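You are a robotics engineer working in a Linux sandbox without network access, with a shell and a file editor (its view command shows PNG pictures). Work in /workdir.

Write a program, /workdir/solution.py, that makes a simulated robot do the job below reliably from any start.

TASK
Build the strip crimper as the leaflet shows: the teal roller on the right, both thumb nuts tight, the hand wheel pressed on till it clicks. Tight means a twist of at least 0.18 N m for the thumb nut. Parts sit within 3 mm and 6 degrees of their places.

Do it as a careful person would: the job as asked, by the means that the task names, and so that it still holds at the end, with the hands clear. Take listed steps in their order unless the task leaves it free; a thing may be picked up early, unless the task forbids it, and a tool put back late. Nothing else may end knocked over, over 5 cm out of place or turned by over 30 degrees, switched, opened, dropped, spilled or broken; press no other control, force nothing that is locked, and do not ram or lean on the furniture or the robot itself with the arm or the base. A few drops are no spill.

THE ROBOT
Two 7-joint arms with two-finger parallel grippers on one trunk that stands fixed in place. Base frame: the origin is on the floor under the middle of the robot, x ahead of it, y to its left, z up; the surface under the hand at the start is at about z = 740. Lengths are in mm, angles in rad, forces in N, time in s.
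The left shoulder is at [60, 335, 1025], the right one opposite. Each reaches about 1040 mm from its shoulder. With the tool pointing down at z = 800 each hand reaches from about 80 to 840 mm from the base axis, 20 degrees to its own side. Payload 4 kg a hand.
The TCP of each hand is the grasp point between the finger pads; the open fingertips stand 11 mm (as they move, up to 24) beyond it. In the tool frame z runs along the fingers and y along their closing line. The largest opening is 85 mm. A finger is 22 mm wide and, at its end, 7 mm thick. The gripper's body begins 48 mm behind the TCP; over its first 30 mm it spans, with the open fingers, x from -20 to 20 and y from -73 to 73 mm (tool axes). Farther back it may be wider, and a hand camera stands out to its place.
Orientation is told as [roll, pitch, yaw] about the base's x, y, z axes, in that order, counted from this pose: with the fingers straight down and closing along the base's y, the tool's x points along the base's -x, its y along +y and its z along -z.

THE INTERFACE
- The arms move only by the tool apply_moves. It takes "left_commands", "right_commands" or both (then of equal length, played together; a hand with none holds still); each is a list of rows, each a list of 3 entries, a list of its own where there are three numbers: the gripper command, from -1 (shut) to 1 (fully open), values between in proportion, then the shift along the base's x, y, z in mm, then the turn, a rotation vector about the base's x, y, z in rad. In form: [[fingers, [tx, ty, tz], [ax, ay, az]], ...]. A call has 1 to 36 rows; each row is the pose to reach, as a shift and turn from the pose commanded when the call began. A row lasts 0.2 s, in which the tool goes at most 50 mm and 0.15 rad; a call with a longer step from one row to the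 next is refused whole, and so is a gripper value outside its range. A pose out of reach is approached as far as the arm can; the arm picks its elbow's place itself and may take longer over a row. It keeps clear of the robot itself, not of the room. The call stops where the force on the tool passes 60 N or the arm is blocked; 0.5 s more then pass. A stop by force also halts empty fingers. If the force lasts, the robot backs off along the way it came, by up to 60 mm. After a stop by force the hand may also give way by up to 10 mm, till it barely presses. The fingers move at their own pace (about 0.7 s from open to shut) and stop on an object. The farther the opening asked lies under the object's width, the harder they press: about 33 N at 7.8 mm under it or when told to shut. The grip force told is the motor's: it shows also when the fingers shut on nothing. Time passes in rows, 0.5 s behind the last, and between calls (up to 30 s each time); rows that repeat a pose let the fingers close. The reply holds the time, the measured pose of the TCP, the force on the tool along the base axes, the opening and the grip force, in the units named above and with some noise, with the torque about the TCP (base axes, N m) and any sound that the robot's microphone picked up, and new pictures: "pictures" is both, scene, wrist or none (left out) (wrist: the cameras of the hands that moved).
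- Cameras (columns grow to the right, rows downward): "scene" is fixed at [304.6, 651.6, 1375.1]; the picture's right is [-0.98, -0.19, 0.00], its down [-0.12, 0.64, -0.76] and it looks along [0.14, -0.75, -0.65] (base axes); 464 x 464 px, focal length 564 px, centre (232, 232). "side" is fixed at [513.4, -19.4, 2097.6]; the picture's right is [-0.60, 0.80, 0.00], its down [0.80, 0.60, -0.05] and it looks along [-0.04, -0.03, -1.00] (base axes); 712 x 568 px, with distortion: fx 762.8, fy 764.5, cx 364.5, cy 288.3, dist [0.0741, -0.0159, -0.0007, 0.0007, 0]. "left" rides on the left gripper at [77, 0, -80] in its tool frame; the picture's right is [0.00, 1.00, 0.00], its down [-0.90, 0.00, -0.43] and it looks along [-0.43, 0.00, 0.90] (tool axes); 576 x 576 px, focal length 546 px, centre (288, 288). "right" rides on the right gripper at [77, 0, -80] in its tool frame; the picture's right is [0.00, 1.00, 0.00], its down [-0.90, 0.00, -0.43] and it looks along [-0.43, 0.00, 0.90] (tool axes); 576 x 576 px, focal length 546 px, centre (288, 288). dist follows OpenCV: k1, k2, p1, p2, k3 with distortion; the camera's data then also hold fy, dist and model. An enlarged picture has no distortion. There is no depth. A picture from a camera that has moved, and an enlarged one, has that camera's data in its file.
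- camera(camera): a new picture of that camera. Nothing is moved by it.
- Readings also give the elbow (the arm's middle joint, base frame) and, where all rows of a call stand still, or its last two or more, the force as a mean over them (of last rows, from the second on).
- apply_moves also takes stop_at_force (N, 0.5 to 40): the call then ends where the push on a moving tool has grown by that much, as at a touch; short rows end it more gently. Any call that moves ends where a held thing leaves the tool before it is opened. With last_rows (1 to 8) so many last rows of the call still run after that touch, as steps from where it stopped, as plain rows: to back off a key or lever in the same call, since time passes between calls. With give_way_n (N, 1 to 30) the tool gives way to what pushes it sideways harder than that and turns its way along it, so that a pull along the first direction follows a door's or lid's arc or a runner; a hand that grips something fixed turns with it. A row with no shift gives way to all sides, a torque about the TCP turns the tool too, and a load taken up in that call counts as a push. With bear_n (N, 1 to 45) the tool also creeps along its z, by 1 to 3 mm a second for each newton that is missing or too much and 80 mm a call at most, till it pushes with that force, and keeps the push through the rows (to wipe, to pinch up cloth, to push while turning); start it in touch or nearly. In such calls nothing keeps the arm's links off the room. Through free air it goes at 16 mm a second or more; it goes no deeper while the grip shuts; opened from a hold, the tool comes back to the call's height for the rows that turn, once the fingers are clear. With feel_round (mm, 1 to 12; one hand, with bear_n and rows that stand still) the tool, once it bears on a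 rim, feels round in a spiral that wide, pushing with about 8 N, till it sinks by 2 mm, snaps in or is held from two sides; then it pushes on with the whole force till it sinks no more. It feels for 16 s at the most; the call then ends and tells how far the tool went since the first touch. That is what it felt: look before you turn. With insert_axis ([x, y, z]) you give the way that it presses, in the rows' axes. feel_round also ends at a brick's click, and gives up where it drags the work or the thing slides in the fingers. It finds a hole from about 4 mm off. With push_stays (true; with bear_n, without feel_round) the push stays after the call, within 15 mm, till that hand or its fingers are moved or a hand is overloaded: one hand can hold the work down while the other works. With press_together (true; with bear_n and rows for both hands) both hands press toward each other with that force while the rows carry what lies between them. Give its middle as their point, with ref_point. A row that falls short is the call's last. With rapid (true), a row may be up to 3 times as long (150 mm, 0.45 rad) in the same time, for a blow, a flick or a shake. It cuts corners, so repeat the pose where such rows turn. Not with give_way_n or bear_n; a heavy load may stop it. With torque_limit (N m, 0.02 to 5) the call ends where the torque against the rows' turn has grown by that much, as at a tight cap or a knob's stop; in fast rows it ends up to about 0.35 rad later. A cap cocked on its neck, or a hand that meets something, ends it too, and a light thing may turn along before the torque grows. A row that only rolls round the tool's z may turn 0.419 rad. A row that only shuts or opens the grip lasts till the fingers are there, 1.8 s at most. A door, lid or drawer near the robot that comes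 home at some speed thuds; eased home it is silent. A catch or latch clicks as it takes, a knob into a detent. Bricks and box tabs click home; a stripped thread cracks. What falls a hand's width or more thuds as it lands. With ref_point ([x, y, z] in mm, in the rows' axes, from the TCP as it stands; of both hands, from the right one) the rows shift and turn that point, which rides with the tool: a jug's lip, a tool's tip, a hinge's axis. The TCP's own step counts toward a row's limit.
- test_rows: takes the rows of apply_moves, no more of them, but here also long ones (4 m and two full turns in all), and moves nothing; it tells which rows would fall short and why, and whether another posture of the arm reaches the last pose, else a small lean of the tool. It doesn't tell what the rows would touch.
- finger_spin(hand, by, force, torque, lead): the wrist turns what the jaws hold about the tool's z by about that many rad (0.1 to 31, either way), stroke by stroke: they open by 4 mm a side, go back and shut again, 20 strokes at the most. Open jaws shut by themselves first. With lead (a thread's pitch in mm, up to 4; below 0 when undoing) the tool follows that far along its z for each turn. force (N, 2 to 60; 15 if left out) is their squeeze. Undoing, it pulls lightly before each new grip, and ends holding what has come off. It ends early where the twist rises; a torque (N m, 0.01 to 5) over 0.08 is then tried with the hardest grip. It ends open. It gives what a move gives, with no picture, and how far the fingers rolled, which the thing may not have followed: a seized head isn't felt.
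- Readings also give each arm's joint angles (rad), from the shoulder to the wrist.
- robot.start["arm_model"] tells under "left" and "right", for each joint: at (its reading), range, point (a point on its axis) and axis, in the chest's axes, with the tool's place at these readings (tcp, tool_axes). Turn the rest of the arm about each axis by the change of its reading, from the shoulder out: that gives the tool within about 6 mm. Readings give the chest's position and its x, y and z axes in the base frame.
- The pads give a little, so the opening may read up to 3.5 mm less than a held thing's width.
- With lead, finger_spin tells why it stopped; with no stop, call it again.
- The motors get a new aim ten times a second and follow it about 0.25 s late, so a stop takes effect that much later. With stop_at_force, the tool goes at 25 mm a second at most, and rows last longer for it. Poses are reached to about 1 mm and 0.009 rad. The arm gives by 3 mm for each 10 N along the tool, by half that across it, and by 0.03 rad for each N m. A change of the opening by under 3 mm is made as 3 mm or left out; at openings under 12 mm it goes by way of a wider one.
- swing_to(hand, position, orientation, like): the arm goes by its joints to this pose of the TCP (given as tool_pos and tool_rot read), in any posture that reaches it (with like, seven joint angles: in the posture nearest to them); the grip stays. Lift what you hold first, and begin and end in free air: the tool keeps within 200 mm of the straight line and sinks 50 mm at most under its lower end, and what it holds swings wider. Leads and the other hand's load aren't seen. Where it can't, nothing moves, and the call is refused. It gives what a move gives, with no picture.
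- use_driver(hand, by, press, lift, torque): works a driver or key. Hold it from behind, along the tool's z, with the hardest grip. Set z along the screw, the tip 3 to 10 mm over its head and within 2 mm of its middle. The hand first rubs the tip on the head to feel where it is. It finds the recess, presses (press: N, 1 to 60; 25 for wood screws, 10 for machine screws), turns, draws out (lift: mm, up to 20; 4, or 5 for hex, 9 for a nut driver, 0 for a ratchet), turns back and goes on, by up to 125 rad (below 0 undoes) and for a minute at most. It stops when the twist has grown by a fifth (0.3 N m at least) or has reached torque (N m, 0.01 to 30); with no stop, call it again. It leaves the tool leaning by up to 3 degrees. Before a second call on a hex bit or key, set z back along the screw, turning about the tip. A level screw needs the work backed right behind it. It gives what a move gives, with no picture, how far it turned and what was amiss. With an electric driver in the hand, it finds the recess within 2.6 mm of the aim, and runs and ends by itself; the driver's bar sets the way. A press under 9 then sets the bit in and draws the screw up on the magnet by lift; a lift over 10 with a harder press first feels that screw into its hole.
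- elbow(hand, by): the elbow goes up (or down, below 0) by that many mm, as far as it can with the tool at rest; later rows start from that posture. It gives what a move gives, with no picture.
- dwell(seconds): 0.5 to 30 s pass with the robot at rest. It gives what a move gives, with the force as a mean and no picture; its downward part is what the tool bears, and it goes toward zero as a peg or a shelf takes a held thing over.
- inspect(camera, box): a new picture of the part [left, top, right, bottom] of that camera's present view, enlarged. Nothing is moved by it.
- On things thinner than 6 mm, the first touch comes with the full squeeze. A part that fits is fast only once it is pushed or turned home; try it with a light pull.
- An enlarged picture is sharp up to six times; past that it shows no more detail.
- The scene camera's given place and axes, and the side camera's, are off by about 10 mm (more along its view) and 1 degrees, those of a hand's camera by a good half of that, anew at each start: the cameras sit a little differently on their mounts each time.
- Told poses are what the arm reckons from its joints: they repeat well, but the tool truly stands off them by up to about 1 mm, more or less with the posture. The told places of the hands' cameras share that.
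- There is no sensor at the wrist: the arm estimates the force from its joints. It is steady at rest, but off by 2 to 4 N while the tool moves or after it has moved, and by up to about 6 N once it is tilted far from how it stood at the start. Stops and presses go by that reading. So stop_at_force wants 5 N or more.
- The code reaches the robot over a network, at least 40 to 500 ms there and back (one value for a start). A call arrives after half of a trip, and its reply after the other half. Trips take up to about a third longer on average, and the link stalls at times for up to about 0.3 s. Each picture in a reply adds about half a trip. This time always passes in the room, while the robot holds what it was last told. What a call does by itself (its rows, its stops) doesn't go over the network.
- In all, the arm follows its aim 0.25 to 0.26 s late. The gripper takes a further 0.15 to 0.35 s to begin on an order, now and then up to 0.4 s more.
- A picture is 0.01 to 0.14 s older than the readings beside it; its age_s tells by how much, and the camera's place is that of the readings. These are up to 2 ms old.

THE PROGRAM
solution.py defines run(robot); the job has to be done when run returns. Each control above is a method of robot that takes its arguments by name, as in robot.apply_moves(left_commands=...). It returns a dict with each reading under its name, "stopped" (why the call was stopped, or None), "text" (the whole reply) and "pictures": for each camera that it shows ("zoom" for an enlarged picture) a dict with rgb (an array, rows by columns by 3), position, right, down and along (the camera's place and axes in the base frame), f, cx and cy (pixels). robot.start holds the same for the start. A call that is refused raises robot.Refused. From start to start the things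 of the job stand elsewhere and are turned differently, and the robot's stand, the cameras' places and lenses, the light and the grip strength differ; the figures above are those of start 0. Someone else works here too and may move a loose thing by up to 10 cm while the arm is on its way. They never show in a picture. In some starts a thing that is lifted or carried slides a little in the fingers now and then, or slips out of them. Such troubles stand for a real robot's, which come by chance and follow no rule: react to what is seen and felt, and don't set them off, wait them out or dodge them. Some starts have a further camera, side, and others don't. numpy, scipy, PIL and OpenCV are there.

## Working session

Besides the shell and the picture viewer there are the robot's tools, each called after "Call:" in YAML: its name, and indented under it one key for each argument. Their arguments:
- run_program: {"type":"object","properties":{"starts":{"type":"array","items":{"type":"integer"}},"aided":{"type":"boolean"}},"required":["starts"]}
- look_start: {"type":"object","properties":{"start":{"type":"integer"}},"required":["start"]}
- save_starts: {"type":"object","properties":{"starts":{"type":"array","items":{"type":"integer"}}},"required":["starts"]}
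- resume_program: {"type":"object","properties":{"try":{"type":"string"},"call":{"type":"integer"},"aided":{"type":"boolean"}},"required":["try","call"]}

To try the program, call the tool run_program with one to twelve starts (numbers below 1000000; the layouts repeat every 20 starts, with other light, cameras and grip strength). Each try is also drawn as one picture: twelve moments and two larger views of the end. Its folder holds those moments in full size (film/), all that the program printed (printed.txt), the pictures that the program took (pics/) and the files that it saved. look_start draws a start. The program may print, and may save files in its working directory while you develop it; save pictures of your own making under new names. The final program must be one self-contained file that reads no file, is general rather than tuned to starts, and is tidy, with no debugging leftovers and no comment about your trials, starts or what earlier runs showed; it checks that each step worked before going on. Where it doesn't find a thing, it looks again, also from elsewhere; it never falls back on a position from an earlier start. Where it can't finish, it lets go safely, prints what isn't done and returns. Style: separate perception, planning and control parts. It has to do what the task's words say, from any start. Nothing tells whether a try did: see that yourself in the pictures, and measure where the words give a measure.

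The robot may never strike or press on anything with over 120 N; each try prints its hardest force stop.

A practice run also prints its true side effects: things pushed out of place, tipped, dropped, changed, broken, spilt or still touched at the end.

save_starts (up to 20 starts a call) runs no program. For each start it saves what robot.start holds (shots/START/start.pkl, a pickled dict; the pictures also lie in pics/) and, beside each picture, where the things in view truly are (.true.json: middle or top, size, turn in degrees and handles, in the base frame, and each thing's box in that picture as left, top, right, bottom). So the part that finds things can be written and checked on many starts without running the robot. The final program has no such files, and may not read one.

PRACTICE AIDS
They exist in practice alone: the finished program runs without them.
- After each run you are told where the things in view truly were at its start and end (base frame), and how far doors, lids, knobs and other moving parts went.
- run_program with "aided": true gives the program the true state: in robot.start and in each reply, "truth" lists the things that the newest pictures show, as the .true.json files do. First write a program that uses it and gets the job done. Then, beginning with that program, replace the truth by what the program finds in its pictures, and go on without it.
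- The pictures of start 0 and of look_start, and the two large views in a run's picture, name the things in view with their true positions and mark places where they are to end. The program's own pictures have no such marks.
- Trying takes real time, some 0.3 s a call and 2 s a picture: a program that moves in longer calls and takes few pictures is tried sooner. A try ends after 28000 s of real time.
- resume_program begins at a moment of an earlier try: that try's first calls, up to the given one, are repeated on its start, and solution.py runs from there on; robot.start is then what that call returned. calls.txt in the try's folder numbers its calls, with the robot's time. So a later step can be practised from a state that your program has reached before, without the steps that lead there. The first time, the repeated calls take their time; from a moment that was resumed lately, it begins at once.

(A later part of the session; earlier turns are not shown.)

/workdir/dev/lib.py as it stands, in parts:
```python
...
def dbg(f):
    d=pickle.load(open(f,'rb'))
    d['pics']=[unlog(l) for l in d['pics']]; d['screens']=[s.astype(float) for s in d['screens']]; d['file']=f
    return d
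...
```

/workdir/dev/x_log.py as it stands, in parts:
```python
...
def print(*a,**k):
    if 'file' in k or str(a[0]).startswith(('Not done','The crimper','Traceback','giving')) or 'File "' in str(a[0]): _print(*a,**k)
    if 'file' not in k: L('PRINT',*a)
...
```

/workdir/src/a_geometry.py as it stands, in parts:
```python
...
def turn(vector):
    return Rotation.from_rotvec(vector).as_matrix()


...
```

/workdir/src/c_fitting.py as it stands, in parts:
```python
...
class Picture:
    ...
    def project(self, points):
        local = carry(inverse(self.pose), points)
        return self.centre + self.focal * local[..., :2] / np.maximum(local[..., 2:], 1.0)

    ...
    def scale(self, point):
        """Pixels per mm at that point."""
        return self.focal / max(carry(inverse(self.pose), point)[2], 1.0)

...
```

```bash
cd /workdir; cat src/j_handling.py src/k_job.py; cat dev/x_log.py dev/x_drop.py
```

```text
# =============================================================================
# Control: picking parts up and setting them down
# =============================================================================

class Handler:
    def __init__(self, rig, scout, world):
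        self.rig, self.scout, self.world = rig, scout, world

    def fetch(self, seat):
        """Picks up a part for the seat, with a grip fit to build it in or else to turn it over."""
        world = self.world
        parts = [part for part in world.loose if part.kind is seat.kind]
        if not parts:
            raise Lost(f'no {seat.kind.name} was found')
        for direct in (True, False):
            plans = []
            for part in parts:
                relief = world.relief(part)
                for hand in self.rig.hands:
                    targets = (seat_targets(world, seat) if direct else
                               table_targets(world, relief, hand.arm, part.kind, part.place))
                    grip = best_grip(hand.arm, relief, part, targets, seat.kind.lean if direct else np.pi)
                    if grip:
                        plans.append((grip.cost + 0.5 * (hand is not self.rig.working), hand, part, grip))
            if plans:
                _, hand, part, grip = min(plans, key=lambda plan: plan[0])
                with shunning(hand.arm, part.pose @ grip.pose):
                    self.pick(hand, part, grip)
                return
        world.loose.remove(parts[0])
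        raise Lost(f'the {seat.kind.name} cannot be gripped where it lies')

    def approach(self, hand, part, grip):
        """Brings the open fingers just short of the part, looking twice on the way; gives the part's pose."""
        kind, pictures = part.kind, []
        pose = shifted(part.pose, (self.world.relief(part).resting(part) - part.pose)[:3, 3] / 2)
        screens = self.world.screens(part.place, 40, part)
        goal = pose @ grip.pose
        standoff = (carry(inverse(goal) @ pose, kind.shape.points)[:, 2].min() - fingertip(grip.opening) - 8) * goal[:3, 2]
        self.rig.travel(hand, shifted(goal, standoff + 45 * Z))
        hand.set_opening(grip.opening)
        for nearer in (False, True):
            if nearer and not hand.feel(shifted(pose @ grip.pose, standoff), 5, 10):
                raise Setback(f'something is in the way of the {kind.name}')
            pictures.append(hand.look(pose[:3, 3], view_size(kind) * 0.8))
            share, pose = confirm_part(pictures, kind, pose, screens)
            if share < 0.33 or np.linalg.norm(pose[:3, 3] - part.place) > 8:
                self.world.loose.remove(part)
                raise Lost(f'the {kind.name} is no longer where it was')
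        return pose

    def pick(self, hand, part, grip):
        kind, pose = part.kind, self.approach(hand, part, grip)
        self.world.loose.remove(part)
        goal = pose @ grip.pose
        grazing = self.world.relief().gaps(carry(goal, gripper_points(grip.opening, grip.width)[0]), 0).min() < 1.3
        aim = hand.allowing_for_lag(goal)
        if not hand.feel(shifted(aim, -4 * grazing * Z), 1 if grazing else 2):
            hand.play([shifted(hand.aim, 1.2 * Z)], 1)
        elif grazing:
            hand.play([aim], 1)
        if np.linalg.norm((hand.pose - goal)[:3, 3]) > 4.5:
            raise Lost(f'the fingers met something beside the {kind.name}')
        held = inverse(upended(kind, inverse(pose) @ hand.pose))
        held[1, 3] = 0
        if not hand.take(Thing(kind.name, held), grip.width):
            raise Lost(f'the fingers missed the {kind.name}')
        self.rig.rise(hand)
        self.check_hold(hand)

    def check_hold(self, hand):
        """Measures how the part sits between the fingers; gives the picture."""
        kind = hand.held.kind
        if not hand.holds():
            raise Lost(f'the {kind.name} slipped out of the fingers')
        picture = hand.look(carry(hand.pose, hand.held.place), view_size(kind) * 0.8)
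        for greatest_swing in (0.48, 1.6):
            share, pose = measure_held(picture, kind, hand.held.pose, greatest_swing)
            if share > 0.28:
                hand.held.pose = pose
                break
        return picture

    def target_for(self, hand, targets):
        return best_target(hand.arm, self.world.relief(), inverse(hand.held.pose), hand.width, targets)[1]

    def set_down(self, hand):
        """Sets the held part on a free spot, and measures it there."""
        kind, world = hand.held.kind, self.world
        target = self.target_for(hand, table_targets(world, world.relief(), hand.arm, kind, hand.pose[:3, 3]))
        if target is None:
            raise Setback(f'there is no place to set the {kind.name} down')
        with shunning(hand.arm, target @ inverse(hand.held.pose)):
            self.rig.travel(hand, target @ inverse(hand.held.pose))
            self.check_hold(hand)
            goal = target @ inverse(hand.held.pose)
            if not hand.feel(shifted(goal, 6 * Z), 4, 8):
                raise Setback(f'the spot for the {kind.name} is not free')
        hand.feel(hand.allowing_for_lag(shifted(goal, -9 * Z)), 0.7, 5)
        hand.let_go()
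        if not self.scout.examine(kind, target[:3, 3]):
            raise Lost(f'the {kind.name} is not where it was set down')
# =============================================================================
# Control: the job
# =============================================================================

ATTEMPTS = 12
TIGHT_TORQUE, FINAL_TORQUE = 0.21, 0.29
PRESS_FORCES = (30, 39)


class Job:
    def __init__(self, robot):
        self.world = World()
        self.rig = Rig(robot, self.world)
        self.scout = Scout(self.rig, self.world)
        self.handler = Handler(self.rig, self.scout, self.world)
        self.to_do = list(STEPS)
        self.stale = True

    # ------------------------------------------------------------- putting a part on its seat

    def bring(self, seat):
        """Gets a part onto its seat, setting it down and gripping it anew as often as that takes."""
        for _ in range(7):
            if not self.rig.holder:
                if self.adopt(seat):
                    return
                self.handler.fetch(seat)
            hand = self.rig.holder
            fit = angle_between(hand.held.pose[:3, 2], -Z) < seat.kind.lean + 0.35
            target = self.handler.target_for(hand, seat_targets(self.world, seat, 2.5)) if fit else None
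            if target is None:
                self.handler.set_down(hand)
                continue
            with shunning(hand.arm, target @ inverse(hand.held.pose)):
                if self.mount(hand, seat, heading((inverse(self.world.base) @ target)[:, 0])):
                    return
        raise Setback(f'no good grip on the {seat.kind.name} was found')

    def mount(self, hand, seat, spin):
        """Lowers the held part onto its seat and lets go; false if it has shifted too much for the plan."""
        depth, planned = seat.mouth - seat.floor, hand.held.pose
        low_enough, deepest = seat.catch + seat.slack + 1.5, seat.catch - seat.push / 2

        def tool_at(rise):
            return shifted(self.world.home(seat, spin) @ inverse(hand.held.pose), rise * Z)

        def rise_left():
            return (hand.pose - tool_at(0))[2, 3]

        def views():
            pictures = [self.handler.check_hold(hand), hand.look()]
            for picture in pictures:
                picture.screens += hand.load_screens()
            return pictures

        self.rig.forget_clicks()
        self.rig.travel(hand, tool_at(depth + 10))
        far = views()[1:]
        self.scout.locate_base(far)
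        if (np.linalg.norm(deviation(hand.held.pose, planned), axis=1) > (5, 0.15)).any():
            return False
        for attempt in range(3):
            hand.feel(tool_at(depth + 7), 4, 10)
            hand.play([hand.aim], 1)
            self.scout.locate_base(far + views(), reaches=(1.5, 0.8, 0.5, 0.3))
            hand.play(straight(hand.aim, hand.allowing_for_lag(tool_at(depth + 2.5)), 1.5), 2)
            hand.feel(hand.allowing_for_lag(tool_at(deepest)), force=seat.push)
            if hand.holds() and rise_left() > low_enough:
                hand.feel_round()
                hand.feel(shifted(hand.aim, min(-1, deepest - rise_left()) * Z), force=seat.push)
            if not hand.holds() or rise_left() < low_enough:
                break
            hand.follow(straight(hand.aim, shifted(hand.aim, (depth + 12 - rise_left()) * Z), 3))
            if seat.kind.name == 'teal roller':
                spin += (-1) ** attempt * (attempt + 1) * TOOTH_PITCH / 5
        else:
            self.handler.set_down(hand)
            raise Setback(f'the {seat.label} does not go home')
        hand.let_go()
        self.verify(hand, seat, spin)
        return True

    def verify(self, hand, seat, spin=0.0):
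        """Checks in pictures that a part sits on its seat, and notes it as built in."""
        world, kind = self.world, seat.kind
        world.built.pop(seat.label, None)
        self.rig.rise(hand)
        hand.set_opening(max(hand.opening, 60))
        home = world.home(seat, spin)
        spot, size = home[:3, 3], max(100, view_size(kind))
        pictures = [hand.look(spot, size)]
        for second_look in (False, True):
            if second_look:
                pictures = self.scout.close_views(spot, size) or pictures
                self.scout.locate_base([self.rig.working.look()])
                home = world.home(seat, spin)
            share, pose = measure_built(pictures, kind, home, world.screens(spot, 40), {0, 4, seat.catch})
            if share > SURE and self.note_built(seat, pose):
                return
        if not self.scout.examine(kind, spot) or not self.adopt(seat):
            raise Lost(f'the {seat.label} is not on its seat')

    def note_built(self, seat, pose):
        """Notes a part in that pose as built in, if it is on the seat."""
        kind, local = seat.kind, inverse(self.world.base) @ pose
        if kind.reversible and local[2, 2] < 0:
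            local = local @ frame(axes=turn(np.pi * X))
        offset, spin = (local - seat.pose())[:3, 3], heading(local[:, 0])
        highest = 10 if seat.catch else 2
        if (np.hypot(*offset[:2]) > 3.5 or not -2.5 < offset[2] < highest or angle_between(local[:3, 2], Z) > 0.09
                or kind.period >= np.pi and abs(wrap(spin, kind.period)) > 0.09):
            return False
        self.world.built[seat.label] = Thing(kind.name, seat.pose(spin, offset[2] if seat.catch else 0))
        return True

    def adopt(self, seat):
        """Counts a loose part as built in if it already sits on the seat."""
        for part in self.world.loose:
            if part.kind is seat.kind and self.note_built(seat, part.pose):
                self.world.loose.remove(part)
                return True
        return False

    # ------------------------------------------------------------- making a part fast

    def rise_of(self, seat):
        return (self.world.built[seat.label].pose - seat.pose())[2, 3]

    def stand_over(self, seat, height, opening):
        """Brings a hand over a seated part; gives it, and its pose with the fingertips at that height of the part."""
        def spot():
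            return carry(self.world.home(seat), (0, 0, self.rise_of(seat) + height + fingertip(opening)))

        relief = self.world.relief()
        plans = [(*best_station(hand.arm, relief, spot() + 12 * Z, hand.aim, opening), hand) for hand in self.rig.hands]
        _, tool, hand = min(plans, key=lambda plan: plan[0] + 2 * (plan[2] is not self.rig.working))
        self.rig.travel(hand, shifted(tool, 15 * Z))
        self.scout.locate_base([hand.look()])
        hand.set_opening(opening)
        return hand, hand.allowing_for_lag(frame(spot(), tool[:3, :3]))

    def screw_on(self, seat):
        hand, goal = self.stand_over(seat, -1, 36)
        if not hand.feel(goal, 2):
            raise Setback(f'the fingers met something beside the {seat.label}')
        tight, rise, turns = False, self.rise_of(seat), 0
        for _ in range(6):
            more, tight = hand.spin(2 * np.pi * np.clip(rise + 2 - turns, 1, 4), TIGHT_TORQUE)
            turns += more
            if tight or turns > rise + 3:
                break
            hand.feel(shifted(hand.aim, ((goal - hand.aim)[2, 3] - min(turns, rise)) * Z))
        if tight and turns < rise - 3.5:  # it binds before it is down
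            hand.spin(-5, FINAL_TORQUE)
            tight = False
        elif tight:
            hand.spin(1, FINAL_TORQUE)
        hand.set_opening(36)
        self.verify(hand, seat)
        if not tight or self.rise_of(seat) > 3.2:
            raise Setback(f'the {seat.label} is not screwed tight')

    def press_on(self, seat):
        hand, goal = self.stand_over(seat, seat.kind.height / 2, 0)
        hand.feel(shifted(goal, 3 * Z), 2)
        for force in PRESS_FORCES:
            if not self.rig.clicked:
                hand.feel(shifted(goal, -(self.rise_of(seat) + 16) * Z), 0.9, force)
                hand.follow(straight(hand.aim, shifted(goal, 5 * Z), 3))
        self.verify(hand, seat)
        if self.rise_of(seat) > (2.5 if self.rig.clicked else 0.5):
            raise Setback(f'the {seat.label} has not clicked home')

    # ------------------------------------------------------------- the whole

    def persist(self, label, action):
        """Repeats an action until it works, looking round again after anything was lost."""
        for attempt in range(ATTEMPTS):
            try:
                if attempt:
                    self.get_clear()
                return action()
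            except Setback as setback:
                print(f'{label}: {setback}')
                self.stale |= isinstance(setback, Lost) or attempt % 2 == 1
        raise Setback(f'giving up on the {label}')

    def get_clear(self):
        hand = self.rig.working
        hand.play([hand.aim], 3)
        if not hand.holds():
            hand.set_opening(min(85, max(hand.opening + 5, 14)))
        self.rig.rise(hand)

    def do_step(self, seat):
        if self.stale or self.scout.missing(seat.kind.name):
            self.scout.survey()
            self.stale = False
        if seat.label not in self.world.built:
            self.bring(seat)
        if seat.kind.name == 'nut':
            self.screw_on(seat)
        elif seat.kind.name == 'wheel':
            self.press_on(seat)

    def build(self):
        while self.to_do:
            self.persist(self.to_do[0].label, lambda: self.do_step(self.to_do[0]))
            self.to_do.pop(0)

    def finish(self):
        """Sets down what is still held and takes the hands clear."""
        if self.rig.holder:
            self.handler.set_down(self.rig.holder)
        self.rig.park(self.rig.working)


def run(robot):
    job = Job(robot)
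    for stage in (lambda: job.persist('cameras', job.scout.calibrate) or job.build(),
                  lambda: job.persist('way out', job.finish)):
        try:
            stage()
        except Setback as setback:
            print(setback)
    print('Not done: ' + ', '.join(seat.label for seat in job.to_do) if job.to_do else 'The crimper is built.')
import pickle as _pk, time as _time, traceback as _tb, os as _os
np.set_printoptions(precision=2,suppress=True,linewidth=220)
_LOG=open('log.txt','w'); _S=dict(calls=0,n=0,t=0,truth=[],job=None)
def L(*a):
    print('[%d %.0fs]'%(_S['calls'],_S['t']),*a,file=_LOG,flush=True)
class Spy:
    def __init__(s,robot): s.robot=robot; s.start=robot.start; s.Refused=robot.Refused
    def __getattr__(s,n):
        def f(**k):
            r=getattr(s.robot,n)(**k); _S['calls']+=1; _S['t']=r.get('t',_S['t']); _S['truth']=r.get('truth') or _S['truth']
            extra=[l for l in r['text'].split('\n') if not l.startswith(('t:','left_','right_','chest','left joints','right joints','picture','stopped','stops so','truth'))and l.strip() and '.png' not in l]
            opts={a:b for a,b in k.items() if not a.endswith('commands')}
            if n not in('camera','inspect') and (r.get('stopped') or extra or n=='finger_spin' or 'bear_n' in k):
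                h=k.get('hand') or ('left' if 'left_commands' in k else 'right')
                L('   ',n,opts,'|',(r.get('stopped')or'')[:(70 if 'as much as was asked' in (r.get('stopped')or'') else 400)],'|',extra,'F',r.get(h+'_wrist_force'),'T',r.get(h+'_torque'),'P',r.get(h+'_tool_pos'),'w',r.get(h+'_opening'))
            return r
        return f
def _draw(pic,shape,pose,screens=()):
    im=pic.rgb[:,:,::-1].copy()
    idx=shape.visible_edges(pose,pic.eye,[*pic.screens,*screens])
    for u in pic.project(carry(pose,shape.points[idx])):
        if abs(u).max()<1e4: cv2.circle(im,tuple(int(round(v*16)) for v in u),14,(255,0,255),-1,cv2.LINE_AA,4)
    return im
def _save(tag,pics,shape,pose,screens,data):
    _S['n']+=1; name='d%03d_%s'%(_S['n'],tag.replace(' ','-'))
    cv2.imwrite(name+'.jpg',np.hstack([_draw(p,shape,pose,screens) for p in pics]),[cv2.IMWRITE_JPEG_QUALITY,88])
    _pk.dump(dict(pics=[dict(jpg=cv2.imencode('.jpg',p.rgb,[cv2.IMWRITE_JPEG_QUALITY,96])[1],tool=p.tool,f=p.focal,c=p.centre+.5,mount=p.camera.mount,screens=[s.astype(np.float32) for s in p.screens],tint=p.camera.tint) for p in pics],pose=pose,screens=[s.astype(np.float32) for s in screens],**data),open(name+'.pkl','wb'))
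    return name[:4]
def _wrap(name,after):
    f=globals()[name]
    def g(*a,**k):
        t=_time.process_time(); r=f(*a,**k); after(r,_time.process_time()-t,*a,**k); return r
    globals()[name]=g
def _tilt(p): return round(np.degrees(angle_between(p[:3,2],Z)),1)
_NAMES={'axle pin':'pin','thick washer':'washer','short fluted roller':"yellow roller",'necked fluted roller':"teal roller",'slotted strip guide':'guide','spacer':'spacer','top plate':'plate','thumb nut':'nut','hand wheel':'wheel','crimper base':'base'}
def _err(name,pose):
    T=[t for t in _S['truth'] if _NAMES.get(t['name'])==name]
    if not T: return ''
    t=min(T,key=lambda t:np.linalg.norm(pose[:3,3]-t['centre']))
    return 'ERR %s truetilt %s'%((pose[:3,3]-t['centre']).round(1),t.get('tilt'))
_D=[1,1,1,57,57,57]
def _dev(a,b): return (deviation(a,b).ravel()*_D).round(1)
_wrap('measure_part',lambda r,t,pics,kind,spot,screens,rel:L(_save('part_'+kind.name,pics,kind.shape,r[1],screens,dict(kind=kind.name,start=spot)),'part',kind.name,'%.2f'%r[0],r[1][:3,3].round(1),'tilt',_tilt(r[1]),_err(kind.name,r[1])))
_wrap('confirm_part',lambda r,t,pics,kind,pose,screens:L(_save('confirm_'+kind.name,pics,kind.shape,r[1],screens,dict(kind=kind.name,start=pose)),'confirm',kind.name,'%.2f'%r[0],_dev(r[1],pose),_err(kind.name,r[1])))
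_wrap('measure_held',lambda r,t,pic,kind,exp,sw:L(_save('held_'+kind.name,[pic],kind.shape,pic.tool@r[1],(),dict(kind=kind.name,start=exp)),'held',kind.name,'%.2f'%r[0],r[1][:3,3].round(1),'d',_dev(r[1],exp),_err(kind.name,pic.tool@r[1]),'SLID' if (np.linalg.norm(deviation(r[1],exp),axis=1)>(1.5,.03)).any() else ''))
_wrap('measure_base',lambda r,t,pics,pose,screens,**k:L(_save('base',pics,SHAPES['base'],r[1],screens,dict(start=pose)),'base','%.2f'%r[0],r[1][:3,3].round(1),'d',_dev(r[1],pose)))
_wrap('measure_built',lambda r,t,pics,kind,home,screens,rises:L(_save('built_'+kind.name,pics,kind.shape,r[1],screens,dict(kind=kind.name,start=home)),'built',kind.name,'%.2f'%r[0],'d',_dev(r[1],home),_err(kind.name,r[1])))
_wrap('measure_mount',lambda r,t,p,o:L('mount %.2f'%r[1],o,_dev(r[0],CAMERA_MOUNT)))
_wrap('sightings',lambda r,t,p,k,kn:L('sightings',k.name,[s[:2].round().astype(int).tolist() for s in r[:7]]))
_wrap('refine_mount',lambda r,t,p,*a:L('refined',r,'mount',_dev(p[0].camera.mount,CAMERA_MOUNT),'told',_dev(p[0].camera.told_mount,CAMERA_MOUNT)))
_wrap('settle_flat',lambda r,t,p,*a:len(p)==1 and L('  flat %.2f'%r[0],r[1][:2,3].round(2)))
def _method(cls,name,before=None,after=None):
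    f=getattr(cls,name)
    def g(*a,**k):
        if before: before(*a,**k)
        r=f(*a,**k)
        if after: after(r,*a,**k)
        return r
    setattr(cls,name,g)
def _world(w): return dict(fixtures=dict(w.fixtures),loose=[(p.name,p.pose) for p in w.loose],built={k:(p.name,p.pose) for k,p in w.built.items()},bare=w.bare_table)
def _state(job,seat):
    import resource; L('=====',seat.label,'rss',resource.getrusage(resource.RUSAGE_SELF).ru_maxrss//1024); _S['job']=job; rig=job.rig
    _pk.dump(dict(**_world(job.world),start={k:v for k,v in rig.hands[0].robot.start.items() if k in('arm_model','pictures')},to_do=len(job.to_do),stale=job.stale,surveys=job.scout.surveys,
      working=rig.working.side,hands=[dict(cam=dict(h.camera.__dict__),offsets=h.offsets,fingers=h.fingers,aim=h.aim,width=h.width,held=h.held and (h.held.name,h.held.pose),reply={k:v for k,v in h.reply.items() if k not in('pictures','truth')}) for h in rig.hands]),open('state_%d.pkl'%_S['calls'],'wb'))
def _survey(sc,pics):
    _S['n']+=1; L('SURVEY s%03d'%_S['n'])
    _pk.dump(dict(**_world(sc.world),screens=[],pics=[dict(jpg=cv2.imencode('.jpg',p.rgb,[cv2.IMWRITE_JPEG_QUALITY,97])[1],tool=p.tool,f=p.focal,c=p.centre+.5,mount=p.camera.mount,screens=[s.astype(np.float32) for s in p.screens],tint=p.camera.tint) for p in pics]),open('s%03d.pkl'%_S['n'],'wb'))
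_method(Scout,'map_table',_survey,lambda r,sc,p:L('fixtures',[(n,v[:2,3].round().tolist(),round(np.degrees(heading(v[:,0])))) for n,v in sc.world.fixtures.items()]))
_method(Job,'do_step',_state)
_method(Handler,'pick',lambda j,h,p,g:L('pick',h.side,p.name,p.place.round(),'cost %.1f open %.0f'%(g.cost,g.opening),'yaw,tilt',(lambda y,t:(round(y,2),t.round(2)))(*yaw_and_tilt((p.pose@g.pose)[:3,:3]))))
_method(Handler,'set_down',lambda j,h:L('SET_DOWN'))
_method(Handler,'target_for',after=lambda r,j,h,t:L('target',None if r is None else (r[:3,3].round(),_tilt(r))))
_method(Hand,'take',after=lambda r,h,p,w:L('take',r,h.opening,w))
def _mount(j,h,seat,spin): _S['m']=(j,seat,spin)
_method(Job,'mount',_mount)
def _where(h):
    if _S.get('m') and h.held and h.held.kind is _S['m'][1].kind:
        j,seat,spin=_S['m']; d=_dev(h.pose@h.held.pose,j.world.home(seat,spin))
        return d if np.hypot(*d[:2])<10 else None
_method(Hand,'feel',after=lambda r,h,*a,**k:_where(h) is not None and L('feel',r,'off home',_where(h)))
_print=print
def print(*a,**k):
    if 'file' in k or str(a[0]).startswith(('Not done','The crimper','Traceback','giving')) or 'File "' in str(a[0]): _print(*a,**k)
    if 'file' not in k: L('PRINT',*a)
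_run=run
def run(robot):
    try:
        if not globals().get('RESUME'): return _run(Spy(robot))
        st=_pk.load(open(RESUME,'rb')); spy=Spy(robot); _S['calls']=int(RESUME.split('_')[-1][:-4])
        spy.start={**st['hands'][0]['reply'],**st['hands'][1]['reply'],**st['start']}
        job=Job(spy); w=job.world; w.fixtures=st['fixtures']; w.loose=[Thing(*p) for p in st['loose']]; w.built={k:Thing(*p) for k,p in st['built'].items()}; w.bare_table=st['bare']
        job.to_do=list(STEPS[-st.get('to_do',14-len(w.built)):]); job.stale=st.get('stale',False); job.scout.surveys=st.get('surveys',1); job.scout.unaligned=[]; _S['job']=job
        for h,d in zip(job.rig.hands,st['hands']):
            h.__dict__.update(d); h.camera.__dict__.update(d['cam'] if 'cam' in d else dict(told_mount=CAMERA_MOUNT,mount=CAMERA_MOUNT@d['mount_error'],tint=d['tint'])); h.held=d['held'] and Thing(*d['held']); h.read(d['reply'])
            if h.side==st['working']: job.rig.working=h
        resumed(job)
    except Exception:
        print(_tb.format_exc()[-900:])
def resumed(job):
    try: job.build()
    except Setback as s: print(s.args[0])
    job.finish(); print('Not done %d'%len(job.to_do))
# practice only: lets go of carried parts now and then, to exercise the recovery
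_rng=None; _DROPS=dict(n=0,last={}); DROP_P=0.3; DROP_MAX=5
_follow=Hand.follow
def _dropping(hand,poses,rest=2):
    global _rng
    if _rng is None: _rng=np.random.default_rng(int(abs(hand.robot.start['left_tool_pos'][0]*10+hand.camera.mount[0,3]*1000)))
    poses=list(poses)
    if hand.held and len(poses)>=5 and _DROPS['n']<DROP_MAX and not _DROPS['last'].get(hand.held.name) and _rng.random()<DROP_P/2:
        k=int(_rng.integers(2,len(poses)-1)); _DROPS['n']+=1; _DROPS['last'][hand.held.name]=1
        _follow(hand,poses[:k],0)
        hand.fingers=float(np.interp(hand.width+9,OPENINGS,FINGER_COMMANDS)); hand.play(poses[k:k+3],1)
        L('DROPPED',hand.held.name,'at',carry(hand.pose,hand.held.place).round())
        raise Setback('test drop')
    return _follow(hand,poses,rest)
Hand.follow=_dropping
```

```bash
cd /workdir; cat dev/lib.py dev/t33.py dev/t34.py dev/x_data.py dev/sub.py dev/mont.py; ls runs | tail -40; du -sh runs; df -h /workdir | tail -1
```

```text
import os; os.environ['OMP_NUM_THREADS']=os.environ['OPENBLAS_NUM_THREADS']='1'
import glob,pickle,sys,os,json
_g=globals()
for _f in sorted(glob.glob('/workdir/src/*.py')):
    exec(compile(open(_f).read(),_f,'exec'),_g)
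sys.path.insert(0,'/workdir/dev')
from mont import mont
np.set_printoptions(precision=3,suppress=True,linewidth=200)
def draw(pic,items,k=1,screens=()):
    im=cv2.resize(pic.rgb[:,:,::-1].copy(),None,fx=k,fy=k,interpolation=cv2.INTER_CUBIC)
    for shape,pose in items:
        idx=shape.visible_edges(pose,pic.eye,[*pic.screens,*screens])
        for u in (pic.project(carry(pose,shape.points[idx]))+.5)*k-.5:
            if abs(u).max()<1e4: cv2.circle(im,tuple(int(round(v*16)) for v in u),12,(255,0,255),-1,cv2.LINE_AA,4)
    return im
def unlog(l):
    if 'tool' not in l: l=dict(l,tool=l['told']@inverse(CAMERA_MOUNT),mount=CAMERA_MOUNT@l['fix'])
    c=Camera(l['mount']); c.tint=l.get('tint'); t=l['tool']@l['mount']
    p=Picture(dict(rgb=cv2.imdecode(l['jpg'],1),position=t[:3,3],right=t[:3,0],down=t[:3,1],along=t[:3,2],f=l['f'],cx=l['c'][0],cy=l['c'][1]),c)
    p.screens=[s.astype(float) for s in l['screens']]; return p
NAMES={'axle pin':'pin','thick washer':'washer','short fluted roller':"yellow roller",'necked fluted roller':"teal roller",'slotted strip guide':'guide','spacer':'spacer','top plate':'plate','thumb nut':'nut','hand wheel':'wheel','crimper base':'base'}
def dbg(f):
    d=pickle.load(open(f,'rb'))
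    d['pics']=[unlog(l) for l in d['pics']]; d['screens']=[s.astype(float) for s in d['screens']]; d['file']=f
    return d
def world(st):
    w=World(); w.fixtures=st['fixtures']; w.loose=[Thing(*p) for p in st['loose']]; w.built={k:Thing(*p) for k,p in st['built'].items()}; w.bare_table=st['bare']; return w
def state(f):
    st=pickle.load(open(f,'rb')); w=World(); w.fixtures=st['fixtures']; w.loose=[Thing(*p) for p in st['loose']]; w.built={k:Thing(*p) for k,p in st['built'].items()}; w.bare_table=st['bare']
    arms=[Arm(st['start']['arm_model'][s],np.array([0,0,1025])) for s in('left','right')] if 'start' in st else None
    return st,w,arms
from lib import *
import time
from multiprocessing import Pool
def one(f):
    d=dbg(f); k=KINDS[d['kind']]; w=world(d['world']); t=d['truth']; c=np.array(t['centre'],float)
    w.loose=[p for p in w.loose if np.linalg.norm(p.place-c)>4]
    t0=time.process_time(); share,pose=measure_part(d['pics'],k,d['start'],w.screens(d['start'],15),w.relief()); dt=time.process_time()-t0
    tilt=np.degrees(angle_between(pose[:3,2],Z)); tt=t.get('tilt') or 0
    if k.reversible: tilt,tt=min(tilt,180-tilt),min(tt,180-tt)
    e=pose[:3,3]-c; e-=(0,0,0)
    ok=np.linalg.norm(e)<4 and abs(tilt-tt)<8
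    return f,k.name,share,e,tilt,tt,ok,dt,pose,c
if __name__=='__main__':
    F=sorted(glob.glob('/workdir/runs/022_*/d*_data_%s*.pkl'%(sys.argv[1] if len(sys.argv)>1 else '')))
    with Pool(2) as p: R=p.map(one,F)
    pickle.dump(R,open('r33.pkl','wb')); ims=[]
    for f,n,s,e,a,b,ok,dt,pose,c in R:
        if not ok or s<0.5: print(f[18:30],n,'%.2f'%s,e.round(1),'tilt %.0f/%.0f'%(a,b),'z %.0f'%c[2],'OK' if ok else 'BAD','%.0fs'%dt)
        if not ok or s<SURE:
            d=dbg(f); im=np.hstack([cv2.resize(draw(p,[(KINDS[n].shape,pose)]),(250,250),interpolation=cv2.INTER_AREA) for p in d['pics']]); cv2.putText(im,f[18:30],(3,14),0,.5,(0,255,255)); ims.append(im)
    print(len(R),'good',sum(r[6] and r[2]>SURE for r in R),'time %.1f'%np.mean([r[7] for r in R]))
    if ims:
        ims=ims[:18]; ims+=[0*ims[0]]*(-len(ims)%3); cv2.imwrite('m.png',np.vstack([np.hstack(ims[i:i+3]) for i in range(0,len(ims),3)]))
from lib import *
def glint(p):
    n=2*int(4.5*p.focal/(p.eye[2]-TABLE))+1
    pale=np.log(cv2.GaussianBlur(p.rgb.min(2).astype(np.float32),(0,0),0.8)+10)
    return cv2.morphologyEx(pale,cv2.MORPH_TOPHAT,np.ones((n,n),np.uint8))
rows=[]
for run,k in (('022_start31',-1),('022_start21',-1),('022_start24',-1),('022_start30',-1),('016_start33',4),('016_start28',4)):
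    f=sorted(glob.glob(f'/workdir/runs/{run}/s[0-9]*.pkl'))[k]; d=dbg(f)
    tf=f.replace('/s','/t').replace('runs/t','runs/s') 
    tf=os.path.join(os.path.dirname(f),'t'+os.path.basename(f)[1:])
    C=[t['centre'] for t in pickle.load(open(tf,'rb'))['truth'] if t['name']=='axle pin'] if os.path.exists(tf) else [{'016_start33':(722,309,744),'016_start28':(601,164,744)}[run]]
    for c in C:
        r=[]
        for p in d['pics']:
            if p.shows(np.array(c,float)) and len(r)<10:
                u=p.project(np.array(c,float)); g=glint(p)
                r+=[cv2.resize(cv2.getRectSubPix(np.ascontiguousarray(p.rgb[:,:,::-1]),(110,110),tuple(u)),(140,140)),cv2.cvtColor(cv2.resize(cv2.getRectSubPix(np.clip(g*400,0,255).astype(np.uint8),(110,110),tuple(u)),(140,140)),cv2.COLOR_GRAY2BGR)]
        if r: rows.append(np.hstack(r+[0*r[0]]*(10-len(r))))
cv2.imwrite('m.png',np.vstack(rows))
# practice only: builds some steps, then drops every other part on its way and records views of it
def _truths(robot):
    r=robot.camera(camera='scene'); return list(r['truth'])
def _run(robot):
    job=Job(robot); w=job.world; rig=job.rig; sc=job.scout; hd=job.handler
    job.persist('cameras',sc.calibrate)
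    rng=np.random.default_rng(int(abs(robot.start['left_tool_pos'][0]*10)))
    k=int(rng.choice([0,0,0,0,1,2,4,8,11])); L('K',k)
    job.persist('survey',sc.survey); job.stale=False
    for seat in STEPS[:k]: job.persist(seat.label,lambda: job.do_step(seat))
    done=[]; records=[]
    def record(kind,t):
        for rep in range(2 if kind.name=='pin' else 1):
            spot=np.array(t['centre'])+rng.normal(0,2.5,3)
            if rep: rig.park(rig.working)
            pics=sc.close_views(spot,view_size(kind))
            if not pics: L('no view',kind.name,t['centre']); return
            T=[u for u in _S['truth'] if _NAMES.get(u['name'])==kind.name]
            t=min(T,key=lambda u:np.linalg.norm(spot-u['centre'])) if T else t
            W=_world(w); W['loose']=W['loose']+[(p.name,p.pose) for p in done if p not in w.loose]
            L(_save('data_'+kind.name,pics,kind.shape,frame(t['centre']),w.screens(spot,15),dict(kind=kind.name,start=spot,truth=t,world=W)),'DATA',kind.name,t['centre'],t.get('tilt'))
        share,pose=measure_part(pics,kind,spot,w.screens(spot,15),w.relief())
        if np.linalg.norm(pose[:3,3]-t['centre'])>4: pose=frame(t['centre'],turn(np.radians(t.get('tilt') or 0)*X))
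        part=Thing(kind.name,pose); w.loose.append(part); done.append(part)
    for n,seat in enumerate(STEPS[k:]):
        try:
            todo=[p for p in w.loose if p.kind is seat.kind and p not in done]
            if not todo: continue
            part=todo[0]; relief=w.relief(part)
            plans=[(g.cost,i,g) for i,h in enumerate(rig.hands) for g in [best_grip(h.arm,relief,part,lambda h,w_:[(0,shifted(part.pose,60*Z))],seat.kind.lean)] if g]
            if not plans: continue
            _,i,grip=min(plans); hand=rig.hands[i]
            before=[t for t in _truths(robot) if _NAMES.get(t['name'])==seat.kind.name and np.linalg.norm(t['centre']-part.place)>6]
            hd.pick(hand,part,grip)
            goal=shifted(hand.aim,np.r_[(w.home(seat)-hand.aim)[:2,3],0]); goal=lifted(goal,hand.points,CARRY_HEIGHT)
            way=straight(hand.aim,goal,25); m=int(np.clip(rng.uniform(0.15,1.25)*len(way),1,len(way)))
            hand.play(way[:max(m-1,1)],0); hand.fingers=float(np.interp(hand.width+9,OPENINGS,FINGER_COMMANDS)); hand.play((way+[way[-1]]*3)[m-1:m+1],2)
            at=carry(hand.pose,hand.held.place); hand.held=None; L('DROPPED',seat.kind.name,at.round())
            rig.park(hand); robot.dwell(seconds=4)
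            T=[t for t in _truths(robot) if _NAMES.get(t['name'])==seat.kind.name and all(np.linalg.norm(np.subtract(t['centre'],b['centre']))>3 for b in before)]
            if not T: L('VANISHED',seat.kind.name); continue
            record(seat.kind,min(T,key=lambda t:np.linalg.norm(at-t['centre'])))
        except Setback as e:
            L('SETBACK',e); job.get_clear()
            if rig.holder: rig.holder.let_go()
        if n==5 or seat is STEPS[-1]:
            pics=[]
            for hand in rig.hands:
                sc.open_wide(hand)
                for place,yaw,pitch in SURVEY_VIEWS:
                    rig.travel(hand,station(hand.arm,place+SURVEY_OFFSETS[1],yaw,pitch)); pics.append(hand.look())
            rig.park(rig.working); _survey(sc,pics); _pk.dump(dict(truth=_truths(robot),done=[(p.name,p.pose) for p in done]),open('t%03d.pkl'%_S['n'],'wb'))
def sub(p,*pairs):
    p='/workdir/'+p; s=open(p).read()
    for a,b in pairs:
        assert a in s,(p,a)
        s=s.replace(a,b)
    open(p,'w').write(s)
def between(p,a,b,new):
    p='/workdir/'+p; s=open(p).read()
    i=s.index(a); j=s.index(b,i) if b else len(s)
    open(p,'w').write(s[:i]+new+s[j:])
import cv2,numpy as np,glob,sys,os
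def mont(fs,out='/workdir/dev/m.png',cols=3,size=480,flip=False):
    ims=[]
    for f in fs:
        im=cv2.imread(f) if isinstance(f,str) else f
        if flip: im=im[::-1,::-1]
        k=size/im.shape[0]; im=cv2.resize(im,None,fx=k,fy=k,interpolation=cv2.INTER_AREA if k<1 else cv2.INTER_CUBIC).copy()
        if isinstance(f,str): cv2.putText(im,f.replace('/workdir/','').replace('runs/','')[:-4],(4,14),0,.45,(0,255,255),1)
        ims.append(im)
    rows=[[]]
    for im in ims:
        if rows[-1] and sum(i.shape[1] for i in rows[-1])+im.shape[1]>cols*size+9: rows.append([])
        rows[-1].append(im)
    rows=[np.hstack(r) for r in rows]; W=max(r.shape[1] for r in rows)
    cv2.imwrite(out,np.vstack([np.pad(r,((0,0),(0,W-r.shape[1]),(0,0))) for r in rows]))
if __name__=='__main__':
    mont(sys.argv[3:],cols=int(sys.argv[1]),size=int(sys.argv[2]))
011_start3
011_start4
011_start6
011_start7
011_start8
012_start3
013_start3
014_start3
015_start20
015_start21
015_start22
015_start24
015_start25
015_start26
015_start27
015_start28
015_start29
015_start30
015_start31
015_start33
016_start21
016_start23
016_start26
016_start28
016_start32
016_start33
016_start34
016_start35
018_start21
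019_start35
020_start35
021_start35
022_start21
022_start22
022_start24
022_start27
022_start29
022_start30
022_start31
022_start36
7.1G	runs
/dev/vda        252G  8.6G   73G  11% /
```

```bash
cd /workdir/dev; time python t33.py pin
```

```text
start21/d021 pin 0.43 [ 0.5 -1.8  1. ] tilt 85/90 z 752 OK 2s
start21/d022 pin 0.44 [ 1.1 -1.3  1. ] tilt 85/90 z 752 OK 1s
start24/d028 pin 0.48 [ 1.9  1.  -3.9] tilt 89/90 z 768 BAD 1s
start27/d023 pin 0.00 [2.5 0.8 3.4] tilt 0/90 z 744 BAD 1s
start30/d027 pin 0.31 [-5.3  3.6 35.2] tilt 68/90 z 744 BAD 1s
start30/d028 pin 0.22 [10.7 12.7 14.9] tilt 61/90 z 744 BAD 1s
start31/d027 pin 0.16 [ 1.5 -4.2  1.6] tilt 84/90 z 744 BAD 1s
start31/d028 pin 0.17 [-0.8 -4.1  5.4] tilt 90/90 z 744 BAD 1s
24 good 18 time 0.8
real	0m11.809s
user	0m19.186s
sys	0m0.810s
```

View /workdir/dev/m.png

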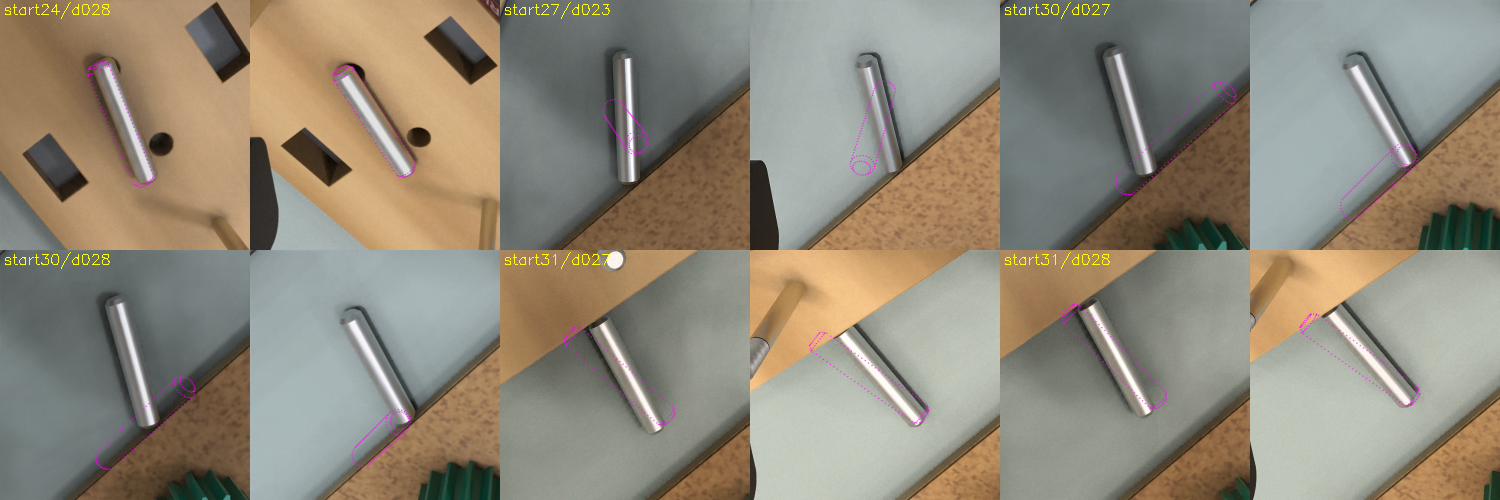

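```bash
cd /workdir/dev; cat > t35.py <<'E'
from lib import *
import matplotlib; matplotlib.use('Agg')
E
python t35.py 2>&1 | tail -1
cat > t35.py <<'E'
from lib import *
def glint(p,scale):
    n=2*int(4.5*scale)+1
    pale=np.log(cv2.GaussianBlur(p.rgb.min(2).astype(np.float32),(0,0),0.8)+10)
    return cv2.morphologyEx(pale,cv2.MORPH_TOPHAT,np.ones((n,n),np.uint8))
ims=[]
for f in sorted(glob.glob('/workdir/runs/022_*/d*_data_pin*.pkl')):
    d=dbg(f); t=d['truth']; c=np.array(t['centre'],float)
    if (t.get('tilt') or 0)<20 or t['tilt']>160: print(f[18:30],'standing',c); continue
    out=[]
    for p in d['pics']:
        g=glint(p,p.scale(c)); best=(-1,)
        for yaw in np.radians(np.arange(0,180,1.0)):
            a=turn(yaw*Z)
            for off in np.arange(-3,3.1,.25):
                u=p.project(c+np.outer(np.linspace(-18,18,25),a[:,0])+off*a[:,1]).astype(np.float32)
                s=cv2.remap(g,u[None],None,cv2.INTER_LINEAR).mean()
                if s>best[0]: best=(s,yaw,off)
        a=turn(best[1]*Z); out.append('%.2f yaw %.0f off %.2f'%(best[0],np.degrees(best[1]),best[2]))
        gr=np.stack(np.meshgrid(np.arange(-32,32,.25),np.arange(-10,10,.25)),-1)
        u=p.project(c+gr[...,:1]*a[:,0]+gr[...,1:]*a[:,1]).astype(np.float32)
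        im=cv2.remap(p.rgb[:,:,::-1].copy(),u,None,cv2.INTER_LINEAR); im[[24,56],::8]=(255,0,255); im[::4,[32,224]]=(255,0,255); ims.append(im)
    print(f[18:30],t['tilt'],c,out)
ims+=[0*ims[0]]*(-len(ims)%6); cv2.imwrite('m.png',np.vstack([np.hstack(ims[i:i+6]) for i in range(0,len(ims),6)]))
print(t)
E
python t35.py
```

```text
ModuleNotFoundError: No module named 'matplotlib'
start21/d021 90 [438. 241. 752.] ['1.75 yaw 56 off 1.00', '1.34 yaw 56 off 2.50']
start21/d022 90 [438. 241. 752.] ['1.72 yaw 55 off 1.50', '1.34 yaw 56 off 1.00']
start21/d027 standing [399.  70. 788.]
start21/d028 standing [399.  70. 788.]
start24/d021 90 [440.  73. 768.] ['0.90 yaw 7 off 1.25', '0.62 yaw 8 off 1.00']
start24/d022 90 [440.  73. 768.] ['0.89 yaw 7 off 1.25', '0.63 yaw 8 off 1.00']
start24/d027 90 [482.  16. 768.] ['1.07 yaw 71 off 1.00', '0.85 yaw 69 off 0.75']
start24/d028 90 [482.  16. 768.] ['1.07 yaw 71 off 1.25', '0.85 yaw 68 off 0.25']
start27/d022 90 [519. 109. 744.] ['1.30 yaw 52 off 1.50', '0.41 yaw 52 off 0.00']
start27/d023 90 [519. 109. 744.] ['1.22 yaw 53 off 1.50', '0.44 yaw 52 off 0.25']
start27/d028 standing [585.  34. 788.]
start27/d029 standing [585.  34. 788.]
start29/d021 90 [583. 186. 752.] ['1.84 yaw 85 off -0.25', '1.71 yaw 86 off -1.25']
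start29/d022 90 [583. 186. 752.] ['1.83 yaw 85 off 0.00', '1.63 yaw 86 off -1.25']
start29/d027 standing [593. 215. 772.]
start29/d028 standing [593. 215. 772.]
start30/d021 standing [545. 162. 786.]
start30/d022 standing [545. 162. 786.]
start30/d027 90 [488.  41. 744.] ['1.07 yaw 64 off 1.00', '0.65 yaw 65 off 0.75']
start30/d028 90 [488.  41. 744.] ['1.06 yaw 64 off 1.00', '0.65 yaw 65 off 0.50']
start31/d021 90 [475.  76. 768.] ['0.93 yaw 154 off 0.00', '0.82 yaw 155 off 0.25']
start31/d022 90 [475.  76. 768.] ['0.89 yaw 154 off 0.00', '0.81 yaw 154 off 0.00']
start31/d027 90 [515. 136. 744.] ['0.97 yaw 76 off 1.00', '0.61 yaw 76 off 0.00']
start31/d028 90 [515. 136. 744.] ['0.98 yaw 76 off 1.00', '0.61 yaw 77 off 0.25']
{'name': 'axle pin', 'centre': [515.0, 136.0, 744.0], 'size': [8.0, 8.0, 48.0], 'yaw': 167.0, 'tilt': 90, 'foot_top_z': [740.0, 748.0]}
```

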